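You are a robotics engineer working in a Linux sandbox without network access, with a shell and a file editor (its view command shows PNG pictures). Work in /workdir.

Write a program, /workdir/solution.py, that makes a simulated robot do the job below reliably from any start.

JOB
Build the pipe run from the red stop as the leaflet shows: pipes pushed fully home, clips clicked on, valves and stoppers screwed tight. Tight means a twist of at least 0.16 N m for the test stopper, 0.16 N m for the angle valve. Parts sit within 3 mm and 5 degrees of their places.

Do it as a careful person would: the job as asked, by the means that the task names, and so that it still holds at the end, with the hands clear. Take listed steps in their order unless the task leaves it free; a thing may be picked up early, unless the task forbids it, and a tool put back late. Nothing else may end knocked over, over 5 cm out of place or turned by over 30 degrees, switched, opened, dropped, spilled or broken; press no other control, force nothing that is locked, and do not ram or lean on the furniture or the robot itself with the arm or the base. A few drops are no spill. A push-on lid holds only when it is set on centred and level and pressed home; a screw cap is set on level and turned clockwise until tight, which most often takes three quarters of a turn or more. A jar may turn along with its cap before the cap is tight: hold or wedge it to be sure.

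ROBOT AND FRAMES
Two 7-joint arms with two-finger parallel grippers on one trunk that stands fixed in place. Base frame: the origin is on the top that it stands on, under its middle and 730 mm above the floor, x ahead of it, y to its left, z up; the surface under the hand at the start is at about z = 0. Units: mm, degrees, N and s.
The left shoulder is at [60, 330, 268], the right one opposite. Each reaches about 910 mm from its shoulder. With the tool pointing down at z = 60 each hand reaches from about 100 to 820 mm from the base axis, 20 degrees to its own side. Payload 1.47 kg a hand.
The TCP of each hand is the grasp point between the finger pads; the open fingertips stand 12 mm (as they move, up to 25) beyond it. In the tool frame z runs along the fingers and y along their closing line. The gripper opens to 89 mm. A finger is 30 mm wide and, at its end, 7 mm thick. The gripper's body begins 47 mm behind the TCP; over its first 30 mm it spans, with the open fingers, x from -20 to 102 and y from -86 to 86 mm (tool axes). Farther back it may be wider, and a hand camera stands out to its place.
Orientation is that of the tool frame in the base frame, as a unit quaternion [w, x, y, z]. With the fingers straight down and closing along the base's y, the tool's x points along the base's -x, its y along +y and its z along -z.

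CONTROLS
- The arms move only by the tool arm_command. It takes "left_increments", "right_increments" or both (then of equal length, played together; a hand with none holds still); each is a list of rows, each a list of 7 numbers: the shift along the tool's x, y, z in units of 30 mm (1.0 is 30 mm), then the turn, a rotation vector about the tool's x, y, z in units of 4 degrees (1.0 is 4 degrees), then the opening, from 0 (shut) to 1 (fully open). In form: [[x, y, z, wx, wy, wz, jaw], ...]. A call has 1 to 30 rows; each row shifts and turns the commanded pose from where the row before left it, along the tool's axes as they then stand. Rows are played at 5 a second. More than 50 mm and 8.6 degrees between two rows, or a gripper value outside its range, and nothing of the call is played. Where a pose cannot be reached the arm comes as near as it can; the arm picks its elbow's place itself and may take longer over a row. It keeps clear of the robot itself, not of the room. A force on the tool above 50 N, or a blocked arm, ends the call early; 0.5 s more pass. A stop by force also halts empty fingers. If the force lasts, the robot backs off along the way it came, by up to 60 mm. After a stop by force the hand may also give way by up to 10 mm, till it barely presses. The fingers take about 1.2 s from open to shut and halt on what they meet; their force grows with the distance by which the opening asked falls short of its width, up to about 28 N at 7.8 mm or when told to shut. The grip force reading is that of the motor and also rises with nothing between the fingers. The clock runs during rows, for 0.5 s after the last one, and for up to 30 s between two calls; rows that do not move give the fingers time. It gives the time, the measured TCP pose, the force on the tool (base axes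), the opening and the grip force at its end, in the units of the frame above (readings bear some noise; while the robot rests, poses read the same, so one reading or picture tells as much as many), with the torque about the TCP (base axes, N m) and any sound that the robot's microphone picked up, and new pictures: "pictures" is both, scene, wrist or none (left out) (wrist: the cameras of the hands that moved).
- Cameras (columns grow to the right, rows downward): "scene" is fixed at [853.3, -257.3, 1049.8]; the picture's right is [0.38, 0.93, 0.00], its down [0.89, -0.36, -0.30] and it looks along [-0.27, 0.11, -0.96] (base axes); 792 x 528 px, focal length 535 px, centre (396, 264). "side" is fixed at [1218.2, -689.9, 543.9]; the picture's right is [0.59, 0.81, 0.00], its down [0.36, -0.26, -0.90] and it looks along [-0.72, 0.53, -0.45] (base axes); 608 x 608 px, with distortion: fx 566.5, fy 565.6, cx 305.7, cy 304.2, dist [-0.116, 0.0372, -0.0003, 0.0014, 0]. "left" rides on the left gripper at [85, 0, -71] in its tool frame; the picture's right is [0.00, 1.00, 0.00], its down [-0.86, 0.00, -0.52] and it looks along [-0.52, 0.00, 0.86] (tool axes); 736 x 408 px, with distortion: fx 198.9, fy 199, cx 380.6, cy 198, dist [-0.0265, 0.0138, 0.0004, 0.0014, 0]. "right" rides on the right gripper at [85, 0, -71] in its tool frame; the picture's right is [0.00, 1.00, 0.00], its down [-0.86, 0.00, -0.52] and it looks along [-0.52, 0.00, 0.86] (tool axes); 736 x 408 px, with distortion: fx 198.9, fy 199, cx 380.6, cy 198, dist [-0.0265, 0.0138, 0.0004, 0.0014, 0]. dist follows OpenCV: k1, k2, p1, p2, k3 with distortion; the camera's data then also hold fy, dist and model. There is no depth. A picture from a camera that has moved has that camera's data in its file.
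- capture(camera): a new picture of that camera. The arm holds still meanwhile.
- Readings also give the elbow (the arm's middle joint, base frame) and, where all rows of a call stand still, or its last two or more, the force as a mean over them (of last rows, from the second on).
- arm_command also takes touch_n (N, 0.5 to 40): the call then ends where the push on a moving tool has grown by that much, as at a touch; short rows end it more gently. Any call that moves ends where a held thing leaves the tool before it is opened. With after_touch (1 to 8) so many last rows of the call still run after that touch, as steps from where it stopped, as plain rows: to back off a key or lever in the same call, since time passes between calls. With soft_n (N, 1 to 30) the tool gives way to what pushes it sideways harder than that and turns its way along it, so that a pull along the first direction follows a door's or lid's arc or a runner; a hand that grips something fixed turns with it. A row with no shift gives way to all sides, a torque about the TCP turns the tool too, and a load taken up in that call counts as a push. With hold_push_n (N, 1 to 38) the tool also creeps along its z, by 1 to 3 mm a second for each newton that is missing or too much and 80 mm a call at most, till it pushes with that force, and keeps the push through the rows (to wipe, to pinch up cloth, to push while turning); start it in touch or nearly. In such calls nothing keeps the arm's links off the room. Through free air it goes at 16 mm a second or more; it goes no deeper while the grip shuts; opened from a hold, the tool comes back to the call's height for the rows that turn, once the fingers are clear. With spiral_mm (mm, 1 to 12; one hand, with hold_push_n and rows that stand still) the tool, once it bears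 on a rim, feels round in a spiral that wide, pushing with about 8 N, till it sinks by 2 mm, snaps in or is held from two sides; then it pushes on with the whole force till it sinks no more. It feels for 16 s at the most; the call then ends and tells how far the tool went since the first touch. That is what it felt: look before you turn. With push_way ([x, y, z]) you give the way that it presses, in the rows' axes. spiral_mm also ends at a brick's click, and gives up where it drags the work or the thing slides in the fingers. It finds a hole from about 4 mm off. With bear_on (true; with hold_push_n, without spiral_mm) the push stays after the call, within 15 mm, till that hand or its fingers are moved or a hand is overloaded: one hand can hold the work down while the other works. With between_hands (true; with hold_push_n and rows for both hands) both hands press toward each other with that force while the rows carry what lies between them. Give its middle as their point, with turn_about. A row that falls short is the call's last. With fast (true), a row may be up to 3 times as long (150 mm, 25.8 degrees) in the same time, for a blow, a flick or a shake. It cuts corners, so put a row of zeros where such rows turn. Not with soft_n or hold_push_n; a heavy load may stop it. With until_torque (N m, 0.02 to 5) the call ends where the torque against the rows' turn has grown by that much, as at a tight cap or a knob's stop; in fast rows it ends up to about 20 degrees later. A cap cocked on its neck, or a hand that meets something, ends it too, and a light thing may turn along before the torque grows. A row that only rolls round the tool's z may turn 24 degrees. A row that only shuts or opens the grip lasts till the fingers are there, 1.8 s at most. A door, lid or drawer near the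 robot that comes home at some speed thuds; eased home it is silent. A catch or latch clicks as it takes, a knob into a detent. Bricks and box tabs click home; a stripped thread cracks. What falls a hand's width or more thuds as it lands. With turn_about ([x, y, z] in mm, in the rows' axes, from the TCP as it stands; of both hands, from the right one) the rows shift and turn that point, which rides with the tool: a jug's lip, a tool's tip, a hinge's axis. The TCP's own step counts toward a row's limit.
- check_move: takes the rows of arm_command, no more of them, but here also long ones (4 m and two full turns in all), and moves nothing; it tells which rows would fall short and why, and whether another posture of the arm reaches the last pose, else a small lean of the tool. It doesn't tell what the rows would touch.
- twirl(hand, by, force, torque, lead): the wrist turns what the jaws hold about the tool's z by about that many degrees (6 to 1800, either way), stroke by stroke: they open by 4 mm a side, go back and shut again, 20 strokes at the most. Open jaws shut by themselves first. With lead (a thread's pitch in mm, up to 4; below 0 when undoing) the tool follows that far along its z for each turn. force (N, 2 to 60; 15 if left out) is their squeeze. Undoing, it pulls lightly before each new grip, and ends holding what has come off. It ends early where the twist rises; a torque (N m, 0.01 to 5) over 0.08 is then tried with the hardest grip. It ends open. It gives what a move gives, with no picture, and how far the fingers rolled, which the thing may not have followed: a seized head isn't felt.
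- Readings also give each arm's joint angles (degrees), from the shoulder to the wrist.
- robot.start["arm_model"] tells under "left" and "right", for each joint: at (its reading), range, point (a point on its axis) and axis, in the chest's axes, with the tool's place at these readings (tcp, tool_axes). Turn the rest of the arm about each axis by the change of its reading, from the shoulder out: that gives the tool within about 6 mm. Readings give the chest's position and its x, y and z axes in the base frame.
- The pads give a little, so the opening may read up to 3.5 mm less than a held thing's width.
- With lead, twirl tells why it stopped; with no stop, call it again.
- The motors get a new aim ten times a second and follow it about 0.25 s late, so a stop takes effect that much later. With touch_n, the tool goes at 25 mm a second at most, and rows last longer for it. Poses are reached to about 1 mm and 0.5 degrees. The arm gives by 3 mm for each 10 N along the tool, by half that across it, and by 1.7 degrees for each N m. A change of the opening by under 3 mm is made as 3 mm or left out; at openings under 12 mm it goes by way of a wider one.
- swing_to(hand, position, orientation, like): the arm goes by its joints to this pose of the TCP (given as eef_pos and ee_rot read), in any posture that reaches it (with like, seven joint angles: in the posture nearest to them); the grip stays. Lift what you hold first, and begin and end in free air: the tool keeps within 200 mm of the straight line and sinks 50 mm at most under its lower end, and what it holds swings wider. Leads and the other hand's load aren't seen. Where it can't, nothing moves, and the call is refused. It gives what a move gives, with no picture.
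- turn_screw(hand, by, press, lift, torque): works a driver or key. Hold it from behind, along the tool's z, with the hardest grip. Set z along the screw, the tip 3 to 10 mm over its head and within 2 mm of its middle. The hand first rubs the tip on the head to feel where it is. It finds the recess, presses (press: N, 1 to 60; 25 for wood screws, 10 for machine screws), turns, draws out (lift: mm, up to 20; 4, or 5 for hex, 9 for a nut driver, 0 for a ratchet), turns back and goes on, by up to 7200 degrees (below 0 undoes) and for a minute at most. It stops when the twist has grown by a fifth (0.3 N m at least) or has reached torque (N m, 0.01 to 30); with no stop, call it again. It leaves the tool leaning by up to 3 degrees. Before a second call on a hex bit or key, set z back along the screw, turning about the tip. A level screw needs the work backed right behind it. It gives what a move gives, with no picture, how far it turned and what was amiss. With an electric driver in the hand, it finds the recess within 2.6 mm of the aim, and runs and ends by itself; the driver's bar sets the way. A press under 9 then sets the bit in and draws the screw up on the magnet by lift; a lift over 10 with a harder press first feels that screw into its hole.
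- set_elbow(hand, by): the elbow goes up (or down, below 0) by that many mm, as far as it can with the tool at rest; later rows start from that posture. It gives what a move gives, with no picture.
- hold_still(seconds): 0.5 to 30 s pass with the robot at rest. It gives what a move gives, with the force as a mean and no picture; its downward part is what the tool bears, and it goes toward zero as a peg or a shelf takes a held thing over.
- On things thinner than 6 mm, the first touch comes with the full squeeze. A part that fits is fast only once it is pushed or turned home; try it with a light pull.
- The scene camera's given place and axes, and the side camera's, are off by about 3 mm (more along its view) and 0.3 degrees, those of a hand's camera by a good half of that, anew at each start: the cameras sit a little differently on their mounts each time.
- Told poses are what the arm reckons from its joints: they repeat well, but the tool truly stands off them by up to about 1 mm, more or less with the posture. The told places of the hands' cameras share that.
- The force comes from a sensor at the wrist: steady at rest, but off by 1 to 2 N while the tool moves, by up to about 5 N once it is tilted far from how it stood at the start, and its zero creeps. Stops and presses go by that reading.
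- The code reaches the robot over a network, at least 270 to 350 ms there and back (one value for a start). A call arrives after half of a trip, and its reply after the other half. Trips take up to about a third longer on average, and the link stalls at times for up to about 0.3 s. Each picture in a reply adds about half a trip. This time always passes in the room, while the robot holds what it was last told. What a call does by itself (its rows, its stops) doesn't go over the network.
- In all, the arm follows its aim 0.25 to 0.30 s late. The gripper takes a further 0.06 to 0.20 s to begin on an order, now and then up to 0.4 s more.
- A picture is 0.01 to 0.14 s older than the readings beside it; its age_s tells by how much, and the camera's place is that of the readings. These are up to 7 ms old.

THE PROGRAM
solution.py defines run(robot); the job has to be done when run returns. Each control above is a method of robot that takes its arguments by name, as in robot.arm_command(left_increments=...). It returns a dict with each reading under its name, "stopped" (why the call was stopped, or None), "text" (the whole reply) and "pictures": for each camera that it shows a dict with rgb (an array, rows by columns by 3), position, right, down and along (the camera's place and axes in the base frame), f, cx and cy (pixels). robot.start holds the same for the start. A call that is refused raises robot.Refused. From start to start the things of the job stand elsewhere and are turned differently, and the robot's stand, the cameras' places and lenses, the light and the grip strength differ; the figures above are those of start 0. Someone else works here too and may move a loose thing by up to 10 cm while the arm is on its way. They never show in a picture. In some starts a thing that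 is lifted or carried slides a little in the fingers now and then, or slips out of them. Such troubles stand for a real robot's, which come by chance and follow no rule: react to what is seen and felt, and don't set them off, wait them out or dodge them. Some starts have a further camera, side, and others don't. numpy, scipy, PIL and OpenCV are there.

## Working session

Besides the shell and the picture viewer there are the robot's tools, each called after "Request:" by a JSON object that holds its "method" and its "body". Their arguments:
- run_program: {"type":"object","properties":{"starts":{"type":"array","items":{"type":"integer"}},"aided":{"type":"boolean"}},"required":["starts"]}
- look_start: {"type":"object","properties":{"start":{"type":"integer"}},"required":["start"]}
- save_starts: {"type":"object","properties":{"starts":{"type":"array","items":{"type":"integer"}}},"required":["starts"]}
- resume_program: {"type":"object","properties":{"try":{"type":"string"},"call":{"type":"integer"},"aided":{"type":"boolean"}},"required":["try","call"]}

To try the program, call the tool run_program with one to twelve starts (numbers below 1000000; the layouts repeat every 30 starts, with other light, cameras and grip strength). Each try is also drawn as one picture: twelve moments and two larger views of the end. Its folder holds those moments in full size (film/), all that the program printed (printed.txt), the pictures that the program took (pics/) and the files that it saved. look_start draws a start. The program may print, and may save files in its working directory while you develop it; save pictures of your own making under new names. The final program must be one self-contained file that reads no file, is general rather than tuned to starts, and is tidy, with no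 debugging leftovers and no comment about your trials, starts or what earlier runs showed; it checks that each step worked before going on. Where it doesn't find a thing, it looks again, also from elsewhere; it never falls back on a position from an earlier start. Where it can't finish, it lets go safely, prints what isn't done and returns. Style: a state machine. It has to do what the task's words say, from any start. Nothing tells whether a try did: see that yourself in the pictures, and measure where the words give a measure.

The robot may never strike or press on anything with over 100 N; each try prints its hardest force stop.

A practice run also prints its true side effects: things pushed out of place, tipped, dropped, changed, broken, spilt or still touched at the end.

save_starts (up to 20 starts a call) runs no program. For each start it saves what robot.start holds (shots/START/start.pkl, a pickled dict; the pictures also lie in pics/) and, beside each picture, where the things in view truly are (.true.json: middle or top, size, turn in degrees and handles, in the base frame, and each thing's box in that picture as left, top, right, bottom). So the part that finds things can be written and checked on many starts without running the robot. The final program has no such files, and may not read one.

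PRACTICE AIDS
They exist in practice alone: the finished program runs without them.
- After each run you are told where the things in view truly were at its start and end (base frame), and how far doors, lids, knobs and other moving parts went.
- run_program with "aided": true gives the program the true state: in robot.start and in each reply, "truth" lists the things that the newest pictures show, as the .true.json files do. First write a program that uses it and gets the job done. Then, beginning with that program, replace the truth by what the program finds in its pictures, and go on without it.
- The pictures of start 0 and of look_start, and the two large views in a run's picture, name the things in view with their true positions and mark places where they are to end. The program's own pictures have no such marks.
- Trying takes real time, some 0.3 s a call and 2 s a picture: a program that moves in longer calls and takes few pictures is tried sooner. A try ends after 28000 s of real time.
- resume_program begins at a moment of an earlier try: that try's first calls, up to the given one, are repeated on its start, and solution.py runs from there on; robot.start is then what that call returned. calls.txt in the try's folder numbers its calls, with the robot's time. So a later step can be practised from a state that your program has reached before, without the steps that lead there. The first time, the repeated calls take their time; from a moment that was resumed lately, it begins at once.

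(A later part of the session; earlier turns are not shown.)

```bash
cd /workdir; d=runs/057_start121; grep -v "in hand\|target moved\|part moved\|measure\|hover\|  gap\|  hop\|^PLAN\|^PICK\|^CARRY\|^SET_D" $d/log.txt | awk '/VERIFY valve on tee 2 @2950/{f=1} f' | cut -c1-170 | head -90; cat /tmp/s20.out | tail -12 | cut -c1-200
```

```text
VERIFY valve on tee 2 @2950/3538
  verify plain 1.22 [-0.3 -0.4  0.5] [ -0.2   0.1 -74.6] #49 at [469.  29.  84.] err [ 0.6 -0.1  1. ] tilt 0/0
UNSCREW valve on tee 2 @2989/3577
  twirl fingers rolled: -830.0 | strokes: 6 [466.1  28.3 126.6] 44.8
  twirl fingers rolled: -570.0 | strokes: 4 | stopped: it has come off its thread and is still held [465.4  26.8 133.4] 29.6
VERIFY valve on tee 2 @3131/3759
  ! right heard: pop @3134
  verify plain 1.32 [-0.1 -0.6  5.2] [-0.1  0.1 80.7] #53 at [462.  28.  90.] err [1.2 0.3 1.6] tilt 0/0
DRIVE valve on tee 2 @3178/3801
  started [0.2 0.  3. ] [ 0.02 -0.19  0.04] 
  twirl fingers rolled: 889.0 | strokes: 7 | stopped: the twist at the wrist rose to the torque asked for [465.8  28.1 120.8] 44.4
  creep 2.7
VERIFY valve on tee 2 @3251/3906
  verify plain 1.23 [0.1 0.  0.6] [   0.     0.1 -118.2] #57 at [469.  27.  84.] err [-0.2  0.3  1.2] tilt 0/0
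UNSCREW valve on tee 2 @3289/3947
  twirl fingers rolled: -870.0 | strokes: 6 [465.9  29.4 126.3] 44.8
  twirl fingers rolled: -220.0 | strokes: 2 | stopped: it has come off its thread and is still held [465.3  27.5 132. ] 29.6
VERIFY valve on tee 2 @3402/4124
  verify plain 1.27 [ 0.4 -0.2  5.1] [-0.3 -0.1 91.6] #61 at [462.  27.  90.] err [0.9 1.1 1.7] tilt 0/0
DRIVE valve on tee 2 @3443/4169
  started [-0.1 -0.6  3. ] [-0.21 -0.33  0.03] 
  twirl fingers rolled: 905.0 | strokes: 7 | stopped: the twist at the wrist rose to the torque asked for [465.3  26.8 122.6] 44.8
  creep 1.8
VERIFY valve on tee 2 @3529/4293
  verify plain 1.21 [ 0.1 -0.2  0.4] [  -0.1    0.1 -109.1] #65 at [469.  25.  84.] err [-0.1 -0.2  1.1] tilt 0/0
UNSCREW valve on tee 2 @3569/4335
  twirl fingers rolled: -860.0 | strokes: 6 [465.4  26.1 124. ] 44.4
  twirl fingers rolled: -400.0 | strokes: 3 | stopped: it has come off its thread and is still held [464.6  26.1 131.2] 29.6
VERIFY valve on tee 2 @3699/4547
  verify plain 1.30 [ 0.2 -0.1  5.2] [ -0.1  -0.1 -55.5] #69 at [468.  29.  90.] err [0.2 0.5 1.8] tilt 0/0
SETBACK the valve is not home @3713/4570
RECOVER valve on tee 2 @3713/4570
SURVEY valve on tee 2 @3725/4580
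  parts ch(468 29) ch??(427 -77) bl(671 -8) bl(658 -277) ch(706 -422) ch?(427 51)
SECURE valve on tee 2 @3725/4582
  recognise chrome valve plain 0.34 ev -268 tumbled #72 at [ 687. -411.   20.] err [ 217.7 -317.6  -62.7] tilt 92/0
FIND valve on tee 2 @3743/4602
  recognise chrome valve plain 1.18 ev 773  #75 at [468.  30.  90.] err [0.3 0.6 1.8] tilt 0/0
DRIVE valve on tee 2 @3791/4652
  started [-0.8  0.5  2.5] [-0.07 -0.12  0.02] 
  twirl fingers rolled: 929.0 | strokes: 8 | stopped: the twist at the wrist rose to the torque asked for [465.8  29.  120.6] 44.4
  creep 3.9
VERIFY valve on tee 2 @3878/4784
  verify plain 1.23 [-0.2 -0.1  0.4] [ 0.2  0.3 71.3] #79 at [462.  28.  84.] err [ 0.4 -0.1  1.1] tilt 0/0
FIND stopper on elbow 1 @3889/4799
  recognise blue stopper plain 1.11 ev 441  #82 at [ 659. -279.   28.] err [0.4 0.  1.9] tilt 91/92
  drawn in 10 [-63.   0.  -0.] [-0.4 -0.6 -0.7]
  landed 0.4 [-0.5 -0.5  0.8] [0.9 0.5]
FIND stopper on elbow 1 @3965/4884
  recognise blue stopper plain 1.03 ev 407  #87 at [ 522. -244.   28.] err [0.7 0.2 1.7] tilt 92/92
  landed 0.5 [ 0.1 -0.4  0.7] [0.4 0.1]
FIND stopper on elbow 1 @4022/4950
  recognise blue stopper plain 1.01 ev 544  #92 at [ 637. -242.   39.] err [0.6 0.2 1.5] tilt 0/0
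  drawn in 18 [-41.   0.  -0.] [1.1 0.  0.6]
  landed 5.8 [-0.5  0.1  0.8] [-0.1 -0.1]
DRIVE stopper on elbow 1 @4073/5009
  started [-1.6 -0.7  3. ] [0.05 0.2  0.04] 
  twirl fingers rolled: 1055.0 | strokes: 8 | stopped: the twist at the wrist rose to the torque asked for [ 467.4 -212.7   97.2] 40.4
  creep 0.9
VERIFY stopper on elbow 1 @4154/5140
  verify plain 0.95 [-0.1 -0.2  0.7] [-0.1  0.  -0.5] #97 at [ 467. -212.   75.] err [0.6 0.1 1.4] tilt 0/0
FIND stopper on elbow 2 @4166/5154
  recognise blue stopper plain 1.06 ev 447  #100 at [672. -11.  28.] err [0.5 0.8 1.8] tilt 92/92
  drawn in 10 [-76.  -0.  -0.] [-0.7  1.1 -0.3]
  landed -0.5 [0.3 0.  1. ] [-0.1  0.1]
FIND stopper on elbow 2 @4238/5231
  recognise blue stopper plain 1.02 ev 544  #105 at [637. 197.  38.] err [0.  0.4 0.9] tilt 0/0
  drawn in 18 [-42.  -0.  -0.] [ 0.1 -0.4 -0.2]
  landed 5.6 [-0.4  0.3  0.1] [0.  0.2]
DRIVE stopper on elbow 2 @4284/5281
  started [-0.8  0.3  2.8] [-0.05 -0.08  0.01] 
  twirl fingers rolled: 1038.0 | strokes: 8 | stopped: the twist at the wrist rose to the torque asked for [465.  148.9  95.2] 39.6
  creep 4.3
VERIFY stopper on elbow 2 @4365/5425
  verify plain 0.96 [ 0.1 -0.2  0.6] [-0.1 -0.2  0.4] #110 at [466. 149.  75.] err [ 0.7 -0.4  0.8] tilt 0/0
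FIND closing up the run and checking the clips @4377/5438
CLOSE_UP closing up the run and checking the clips @4377/5438
  creep of the run 3.4
  pushed from behind [-14.3  -0.    0.1] [0.6 2.7 0.1]
  creep of the run 0.7
PRESS_CLIPS closing up the run and checking the clips @4436/5506
  pressed -0.8 [-0.4  1.  38.5] snaps 0 left cost 0.1 yaw -45
  pressed -1.4 [-2.4  1.6 40.9] snaps 0 left cost 0.3 yaw -45
  ! left heard: snap @4552
  pressed -1.7 [-1.7  0.8 23.6] snaps 1 left cost 0.4 yaw -15
```

```bash
cd /workdir; ls; ls src src_044; cat mk; cat /tmp/ed.py; wc -l src/* /tmp/final_044.py
```

```text
__pycache__
dv.py
geo.py
layouts.pkl
leaflets.pkl
lib0.py
lib1.py
log.txt
mdl.py
mk
models0.py
pics
pr
rl.py
runs
shots
solution.py
src
src_030
src_037
src_039
src_040
src_042
src_043
src_044
start0
truthlib.py
v
vlib.py
src:
a_base.py
b_shapes.py
c_models.py
d_vision.py
dev.py
e_survey.py
f_kinds.py
g_world.py
h_planner.py
i_hand.py
j_job.py
t_click.py
t_click2.py
t_clip.py
t_collect.py
t_none.py
t_push.py
t_redo.py
t_spiral.py
t_valve.py
t_yaw.py

src_044:
a_base.py
b_shapes.py
c_models.py
d_vision.py
dev.py
e_survey.py
f_kinds.py
g_world.py
h_planner.py
i_hand.py
j_job.py
t_clip.py
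t_collect.py
t_push.py
t_valve.py
#!/bin/bash
cd /workdir; M="src/a_base.py src/b_shapes.py src/c_models.py src/d_vision.py src/e_survey.py src/f_kinds.py src/g_world.py src/h_planner.py src/i_hand.py src/j_job.py"
if [ "$1" = final ]; then cat $M | grep -v '#DEV' > solution.py; else cat $M src/dev.py $1 > solution.py; fi
python -c "import ast;ast.parse(open('solution.py').read())"; python -m pyflakes solution.py 2>/dev/null | head
def sub(f,a,b,n=1):
    s=open(f).read(); assert s.count(a)>=1,(f,a); assert n!=1 or s.count(a)==1,(f,a,s.count(a)); open(f,'w').write(s.replace(a,b))
def between(f,a,b,new):
    s=open(f).read(); i=s.index(a); j=s.index(b,i) if b else len(s); open(f,'w').write(s[:i]+new+s[j:])
A,B,C,D,E_,F,G,H,I,J=['/workdir/src/%s.py'%n for n in 'a_base b_shapes c_models d_vision e_survey f_kinds g_world h_planner i_hand j_job'.split()]
   353 src/a_base.py
    85 src/b_shapes.py
    48 src/c_models.py
   122 src/d_vision.py
    30 src/dev.py
    96 src/e_survey.py
   108 src/f_kinds.py
   160 src/g_world.py
   134 src/h_planner.py
    80 src/i_hand.py
   680 src/j_job.py
    18 src/t_click.py
    15 src/t_click2.py
    24 src/t_clip.py
    32 src/t_collect.py
     3 src/t_none.py
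    25 src/t_push.py
    26 src/t_redo.py
    20 src/t_spiral.py
     8 src/t_valve.py
    30 src/t_yaw.py
  1765 /tmp/final_044.py
  3862 total
```

```bash
cd /workdir; cp /tmp/final_044.py solution.py; diff -ru src_044 src | head -700
```

```text
diff -ru src_044/a_base.py src/a_base.py
--- src_044/a_base.py	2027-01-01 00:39:20.252017625 +0000
+++ src/a_base.py	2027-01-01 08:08:32.330453046 +0000
@@ -117,6 +117,7 @@
 # --------------------------------------------------------------------- arms
 
 FULL_GAP = 88.9
+PITCH = 1.8                         # of the threads
 LEAFLET_HALF, BERTH = 212, 22       # half the leaflet's width, and the room that the arm should leave it
 
 
@@ -327,6 +328,21 @@
             self.settle(home[:3, 3])
         return walls == 2
 
+    def held_fast(self):
+        """Whether the held part resists a light pull."""
+        self.push(moved(self.pose(), 3 * Z), Z, 3)
+        return self.load()[2] < -3
+
+    def twirl(self, by, force, torque):
+        """Turns the held part along its thread until something stops it. Returns what did, or None."""
+        for _ in range(4):
+            reply = self.call("twirl", hand=self.name, by=by, force=force, torque=torque, lead=float(np.sign(by) * PITCH))
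+            note('  twirl', extras(reply), self.pose()[:3, 3].round(1), self.gap())  #DEV
+            if reply["stopped"]:
+                break
+        self.aim, self.opening = self.pose(), self.gap()
+        return reply["stopped"]
+
     def relax(self, resting=1.0):
         """Gives way to the load on the tool, all but a light downward push."""
         for _ in range(8):
diff -ru src_044/c_models.py src/c_models.py
--- src_044/c_models.py	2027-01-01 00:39:20.251990895 +0000
+++ src/c_models.py	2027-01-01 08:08:32.330371576 +0000
@@ -7,6 +7,8 @@
 BOARD_TOP, RAIL_FLOOR, PIPE_HEIGHT, BLOCK_TOP = 12, 16, 36, 25
 RING_TOP, THREAD = 46, 10        # the height of a fitting, and the length that screws into it
 CLIP_TOP = 37
+OUTLET_TURN = -90       # the valves' outlets point square to the rail, to the bench's front
+CATCH = 12              # a thread catches after this much turning, and is tight whole turns later
 RAIL_ON_BENCH = shift(0, 70)
 BLOCKS = [shift(x, -100) for x in (-300, -220, 220, 300)]
 STATIONS = -190.3, -70.7, 48.9, 168.5    # where the fittings stand along the rail
@@ -40,6 +42,7 @@
 TEE_SHAPE, ELBOW_SHAPE = fitting_shape(-1, 1), fitting_shape(1)
 PIPE_SHAPE = Shape(rod(7.5, -47.5, 47.5, spin(Y, 90)))
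 CLIP_SHAPE = Shape(box(both(7.6), both(21.5), (28, 35.9)), *[box(both(7.6), (f * 8.5, f * 21.5), (0, 29)) for f in both(1)])
-VALVE_SHAPE = Shape(rod(14.85, 46, 59), rod(11.8, 58, 61.9), bore(6, 61.9), rod(11.3, 17, 47), rod(14.5, 10.1, 18.2, sides=6),
-                    rod(7.6, 0, 11), rod(4.8, 0, 22.1, shift(z=32) @ spin(Y, 90)))
+OUTLET = shift(z=30.7) @ spin(Y, 90)
+VALVE_SHAPE = Shape(rod(15.05, 46.7, 58.8), rod(12, 58, 61.9), bore(5.1, 61.9), rod(11.3, 17, 47), rod(14.35, 10, 17.7, sides=6),
+                    rod(7.6, 0, 11), rod(5.35, 0, 21.95, OUTLET), bore(3.8, 21.95, OUTLET))
 STOPPER_SHAPE = Shape(rod(13.8, 14, 42.1), rod(11.4, 41, 43.9), rod(14.3, 10, 14.8), rod(7.5, 0, 11))
diff -ru src_044/f_kinds.py src/f_kinds.py
--- src_044/f_kinds.py	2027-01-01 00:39:20.252100625 +0000
+++ src/f_kinds.py	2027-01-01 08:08:32.330051526 +0000
@@ -57,7 +57,7 @@
     shape: Shape
     plain: float        # the share of its edges that shows in a good fit
     downs: tuple        # the directions in its frame that may point down when it rests; the first is how it is fitted
-    twins: tuple        # the turns about its z after which it fits as before
+    twins: tuple        # the turns about its z with which it may be set into its place
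     grasps: np.ndarray
     screws: bool = False
     axle: np.ndarray = None     # the axis about which it is round
@@ -85,6 +85,7 @@
 
 NOZZLE = Shape(rod(6.5, 0, 24, shift(z=32) @ spin(Y, 90)))
 ROUND, LENGTHWISE, CROSSWISE = turns(Z, range(0, 360, 15)), turns(Z, (0, 180)), turns(Z, (90, 270))
+SIXTHS = turns(Z, range(0, 360, 60))
 RING, KNOB = ((0, 0), (33, 46)), ((0, 0), (46, 59))
 ELBOW = Kind("elbow", "brass", ELBOW_SHAPE, 0.5, (-Z, *lying((90, 270), -12), *lying([180], -7), X, Z), (0,),
              np.r_[grasps_on(26.7, ROUND, [40], RING, Shape(*ELBOW_SHAPE.prisms[2:])), end_grasps(46, ROUND, 3),
@@ -97,7 +98,7 @@
 CLIP = Kind("clip", "white", CLIP_SHAPE, 0.7, (-Z, X, -X, Y, Z), (0, 180),
             np.r_[grasps_on(43, LENGTHWISE, (14, 28), (both(7), (0, 36))), end_grasps(36, LENGTHWISE, 2),
                   grasps_on(15.5, CROSSWISE, [30], (both(21), (28, 36)))])
-VALVE = Kind("valve", "chrome", VALVE_SHAPE, 0.33, (-Z, *lying((180, 124, 236, 67, 293), 3)), range(0, 360, 30),
+VALVE = Kind("valve", "chrome", VALVE_SHAPE, 0.34, (-Z, *lying((180, 124, 236, 67, 293), 3)), (OUTLET_TURN + CATCH,),
              np.r_[grasps_on(29.7, ROUND, [53], KNOB, NOZZLE, [0]), end_grasps(62, ROUND, 2),
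                    grasps_on(29.7, turns(Z, range(0, 360, 8)), (53, 56), KNOB, NOZZLE, (30, 45, 60, 70, 90)),
                    grasps_on(27, ROUND, [14], ((0, 0), (10, 18)), NOZZLE, [90], 3)], screws=True)
diff -ru src_044/g_world.py src/g_world.py
--- src_044/g_world.py	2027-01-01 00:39:20.252084215 +0000
+++ src/g_world.py	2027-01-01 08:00:44.181169979 +0000
@@ -143,6 +143,10 @@
             evidence, plain, kind, pose = max(finds, key=lambda find: find[0])
             if plain > 0.87:
                 break
+        if kind is VALVE:       # all but its outlet looks the same after each sixth of a turn
+            for turned in pose @ SIXTHS:
+                weigh(kind, turned)
+            evidence, plain, kind, pose = max(finds, key=lambda find: find[0])
         note('  recognise', part.material, kind.name, 'plain %.2f ev %.0f' % (plain, evidence), 'tumbled' * tumbled, versus(kind, pose))  #DEV
         if plain < (0.65 if thorough else 0.8) or evidence < 40:
             return False
diff -ru src_044/j_job.py src/j_job.py
--- src_044/j_job.py	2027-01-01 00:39:20.252115955 +0000
+++ src/j_job.py	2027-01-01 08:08:32.332245456 +0000
@@ -13,6 +13,7 @@
     part: Part = None
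     upsets: int = 0
     plans: int = 0
+    retakes: int = 0            # how often a part that stood in its thread was taken up again
     pressed: bool = False       # whether it has had the firm push that ends all doubt
 
     def hopeless(self):
@@ -29,7 +30,7 @@
     steps += [Station(f"clip {k + 1}", CLIP, shift(x, 0, RAIL_FLOOR)) for k, x in enumerate(SEATS)]
     steps += [Station(f"{kind.name} on {fittings[k].name}", kind, fittings[k].place @ SCREW_SEAT, 0, fittings[k])
               for kind, k in ((VALVE, 1), (VALVE, 2), (STOPPER, 0), (STOPPER, 3))]
-    return steps + [Station("closing up the run", None, fittings[3].place, 0, fittings[3])]
+    return steps + [Station("closing up the run and checking the clips", None, fittings[3].place, 0, fittings[3])]
 
 
 SCREW_SEAT = shift(z=RING_TOP - THREAD)
@@ -41,10 +42,10 @@
 TEETERING, SAFE_FOOTING = 4, 120        # distances behind the board's front edge
 SLIDE_FIT, CLOSE_UP, PUSH_FIT, FIRM_PUSH, HOLD_DOWN, LEVEL, CLICK_FIT = 4, 9, 27, 38, 28, 15, 38      # the most force for each
 TIGHT = 0.28        # N m
-MOST_UPSETS, MOST_PLANS = 10, 30
+MOST_UPSETS, MOST_PLANS, MOST_RETAKES = 10, 30, 5
 MOST_UPSETS = 7  #DEV
 
-State = Enum("State", "SURVEY SECURE FIND PLAN DISLODGE PICK CARRY SET_DOWN DRIVE VERIFY CLOSE_UP RECOVER END")
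+State = Enum("State", "SURVEY SECURE FIND PLAN DISLODGE PICK CARRY SET_DOWN DRIVE VERIFY UNSCREW CLOSE_UP PRESS_CLIPS RECOVER END")
 
 
 class Job:
@@ -89,7 +90,7 @@
     def goal(self, station):
         """Where a step's part is to end; what goes into a fitting follows that fitting."""
         if station.kind.screws:
-            return station.base.part.pose @ SCREW_SEAT
+            return placed(self.world.rail, (station.base.part.pose @ SCREW_SEAT)[:3, 3])
         return moved(self.world.rail @ station.place, self.along() * (self.creep(station.base) if station.base else 0))
 
     def creep(self, station):
@@ -180,6 +181,11 @@
                 return np.hypot(x, y) < 2.5 and z < (7.5 if station.kind.screws else 3.5)
         return False
 
+    def askew(self, pose):
+        """Whether the part is a valve that is screwed in, at this pose, with its outlet not as the leaflet shows it."""
+        error = inv(self.goal(self.station) @ spin(Z, OUTLET_TURN)) @ pose
+        return self.part.kind is VALVE and error[2, 3] < 2.5 and abs(bearing(error[:3, 0])) > 4.5
+
     # States
 
     def survey(self):
@@ -328,8 +334,8 @@
             hand.grip(width + 2 * leeway)
             raise Setback(f"the fingers did not shut on the {part.kind.name} as planned")
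         self.held, self.taken_at, self.misses = held, tool, 0
-        if self.hop.final and self.engaged(pose):
-            return State.DRIVE
+        if self.hop.final and self.engaged(pose) and (not part.kind.screws or hand.held_fast()):
+            return State.UNSCREW if self.askew(pose) else State.DRIVE
         if self.world.footing(part) < SAFE_FOOTING - 20:
             self.draw_in()
         return State.CARRY
@@ -460,7 +466,9 @@
         """Pushes, clicks or screws the part home."""
         station = self.station
         if station.kind is CLIP:
-            self.press_on(apply(self.goal(station), Z * CLIP_TOP), CLICK_FIT)
+            clicked, station.pressed = self.click_on(station) or station.pressed, True
+            if not clicked:
+                raise Setback("no click was heard")
         elif station.kind.screws:
             self.screw_in()
         elif self.held is None:
@@ -540,31 +548,45 @@
             helper.park(terrain)
 
     def press_on(self, top, force):
+        """Presses on a part's top with the shut fingers. Tells whether it clicked."""
         terrain = self.world.terrain()
         options = [(*self.fingertip_pose(hand, terrain, np.array([[*top, hand.parked]])), hand) for hand in self.hands]
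-        _, tool, hand = min(options, key=lambda option: option[0])
+        cost, tool, hand = min(options, key=lambda option: option[0])
+        if np.isinf(cost):
+            raise Setback("there is no room to press")
+        snaps = hand.snaps
         self.touch(self.use(hand), terrain, tool)
-        snaps = hand.snaps  #DEV
         hand.press(force)
-        note('  pressed %.1f' % (hand.pose() - tool)[2, 3], hand.load().round(1), 'snaps', hand.snaps - snaps)  #DEV
+        note('  pressed %.1f' % (hand.pose() - tool)[2, 3], hand.load().round(1), 'snaps', hand.snaps - snaps, hand.name, 'cost %.1f yaw %.0f' % (cost, bearing(tool[:3, 0])))  #DEV
         hand.withdraw(terrain)
+        return hand.snaps > snaps
+
+    def click_on(self, station):
+        return self.press_on(apply(self.goal(station), Z * CLIP_TOP), CLICK_FIT)
 
     def screw_in(self):
+        """Starts the thread slowly, so that it catches where it is expected to, and then turns the part tight."""
         hand = self.hand
         hand.press(2)
-        for _ in range(4):
-            reply = hand.call("twirl", hand=hand.name, by=1500, force=15, torque=TIGHT, lead=1.8)
-            note('  twirl', extras(reply), hand.pose()[:3, 3].round(1))  #DEV
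-            if reply["stopped"]:
-                break
-        hand.aim, hand.opening = hand.pose(), hand.gap()
+        hand.play(hand.aim @ turns(Z, range(2, 2 * CATCH + 1, 2)), until_torque=0.15)
+        note('  started', hand.load().round(1), hand.read('moment'), extras(hand.readings))  #DEV
+        stopped = hand.twirl(1500, force=15, torque=TIGHT)
         note('  creep %.1f' % ((hand.pose() - self.world.rail @ self.station.place)[:3, 3] @ self.along()))  #DEV
-        self.part.put(self.goal(self.station))
+        self.part.put(self.goal(self.station) @ spin(Z, OUTLET_TURN))
         self.held = None
         hand.withdraw(self.world.terrain())
-        if "torque" not in (reply["stopped"] or ""):
+        if "torque" not in (stopped or ""):
             raise Setback(f"the {self.part.kind.name} did not come tight")
 
+    def unscrew(self):
+        """Undoes a valve and leaves it standing in its hole, to be set in afresh."""
+        self.hand.relax(resting=0)
+        self.hand.twirl(-1500, force=30, torque=0.7)
+        self.hand.grip(0)
+        self.hand.press(1)
+        self.let_go()
+        return State.VERIFY
+
     def verify(self):
         """Measures the part against its place; one that is not home is taken up again."""
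         station, part, world = self.station, self.part, self.world
@@ -581,19 +603,25 @@
             skews = [shift(-47) @ spin((0, *skew)) @ shift(47) for skew in product((0, -2.5), (0, -2.5, 2.5))]
             starts = every([moved(goal, self.along() * x) for x in range(-3, 25, 3)], skews if part.kind is PIPE else skews[:1])
         else:
-            starts = every([moved(goal, Z * z) for z in (0, 3, 6)], turns(Z, range(0, 360, 30) if part.kind is VALVE else [0]))
-        pose = locate(shape, starts, pictures, (3, 3, 3, 3, 3, 5))
+            starts = every([moved(goal, Z * z) for z in (0, 3, 6)], turns(Z, range(0, 360, 15) if part.kind is VALVE else [0]))
+        pose = locate(shape, starts, pictures, (3, 3, 3, 3, 3, 15 if part.kind is VALVE else 5))
         x, y, z = (pose - goal)[:3, 3] @ world.rail[:3, :3]
         plain = support(shape, pose, pictures)[0] / part.kind.plain
         note('  verify plain %.2f' % plain, np.round((x, y, z), 1), turn_of(inv(goal) @ pose).round(1), versus(part.kind, pose))  #DEV
         if plain < (0.65 if part.kind is PIPE else 0.45):
             raise Setback(f"the {part.kind.name} is not at its place")
         part.put(pose)
+        if part.kind.screws and self.engaged(pose) and (z > 2.5 or self.askew(pose)) and station.retakes < MOST_RETAKES:
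+            print(f"{station.name}: " + ("the outlet points the wrong way" if z < 2.5 else "it is not screwed in"))
+            station.retakes += 1
+            return State.PLAN
         short = station.entry and x > (2.6 if station.pressed else 1.4)
         if short or abs(y) > 3 or z > (2.5 if part.kind is PIPE or part.kind.screws else 1.5) or not self.engaged(pose):
             if station.entry and self.engaged(pose) and not station.pressed:
                 return State.DRIVE
             raise Setback(f"the {part.kind.name} is not home")
+        if self.askew(pose):
+            print(f"Not done: the outlet of the {station.name} does not point as the leaflet shows")
         station.part, part.fitted, self.part = part, True, None
         if part.kind in (ELBOW, TEE):
             part.put(part.kind.squared(pose))
@@ -609,13 +637,21 @@
             self.measure(last.part, pictures, np.arange(-7.5, 6, 2.5))
             note('  creep of the run %.1f' % self.creep(last))  #DEV
             if self.creep(last) < allowed:
-                self.todo.remove(self.station)
-                break
+                return State.PRESS_CLIPS
             if force:
                 self.push_from_behind(last.part, RUN_UP + self.creep(last) - RUN_PLAY, force, lean=20)
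         self.hand.park(self.world.terrain())
         return State.END
 
+    def press_clips(self):
+        """Work on a fitting can pry a clip loose without a sound, so each is pressed home once more."""
+        for station in self.stations:
+            if station.kind is CLIP and self.click_on(station):
+                print(f"{station.name}: it had come loose and is clicked on again")
+        self.hand.park(self.world.terrain())
+        self.todo.remove(self.station)
+        return State.END
+
     def recover(self):
         """Gets the hands free after an upset. A part that is still held goes back to where it was taken."""
         hand, world = self.hand, self.world
Only in src: t_click.py
Only in src: t_click2.py
Only in src: t_none.py
Only in src: t_redo.py
Only in src: t_spiral.py
Only in src: t_yaw.py
```

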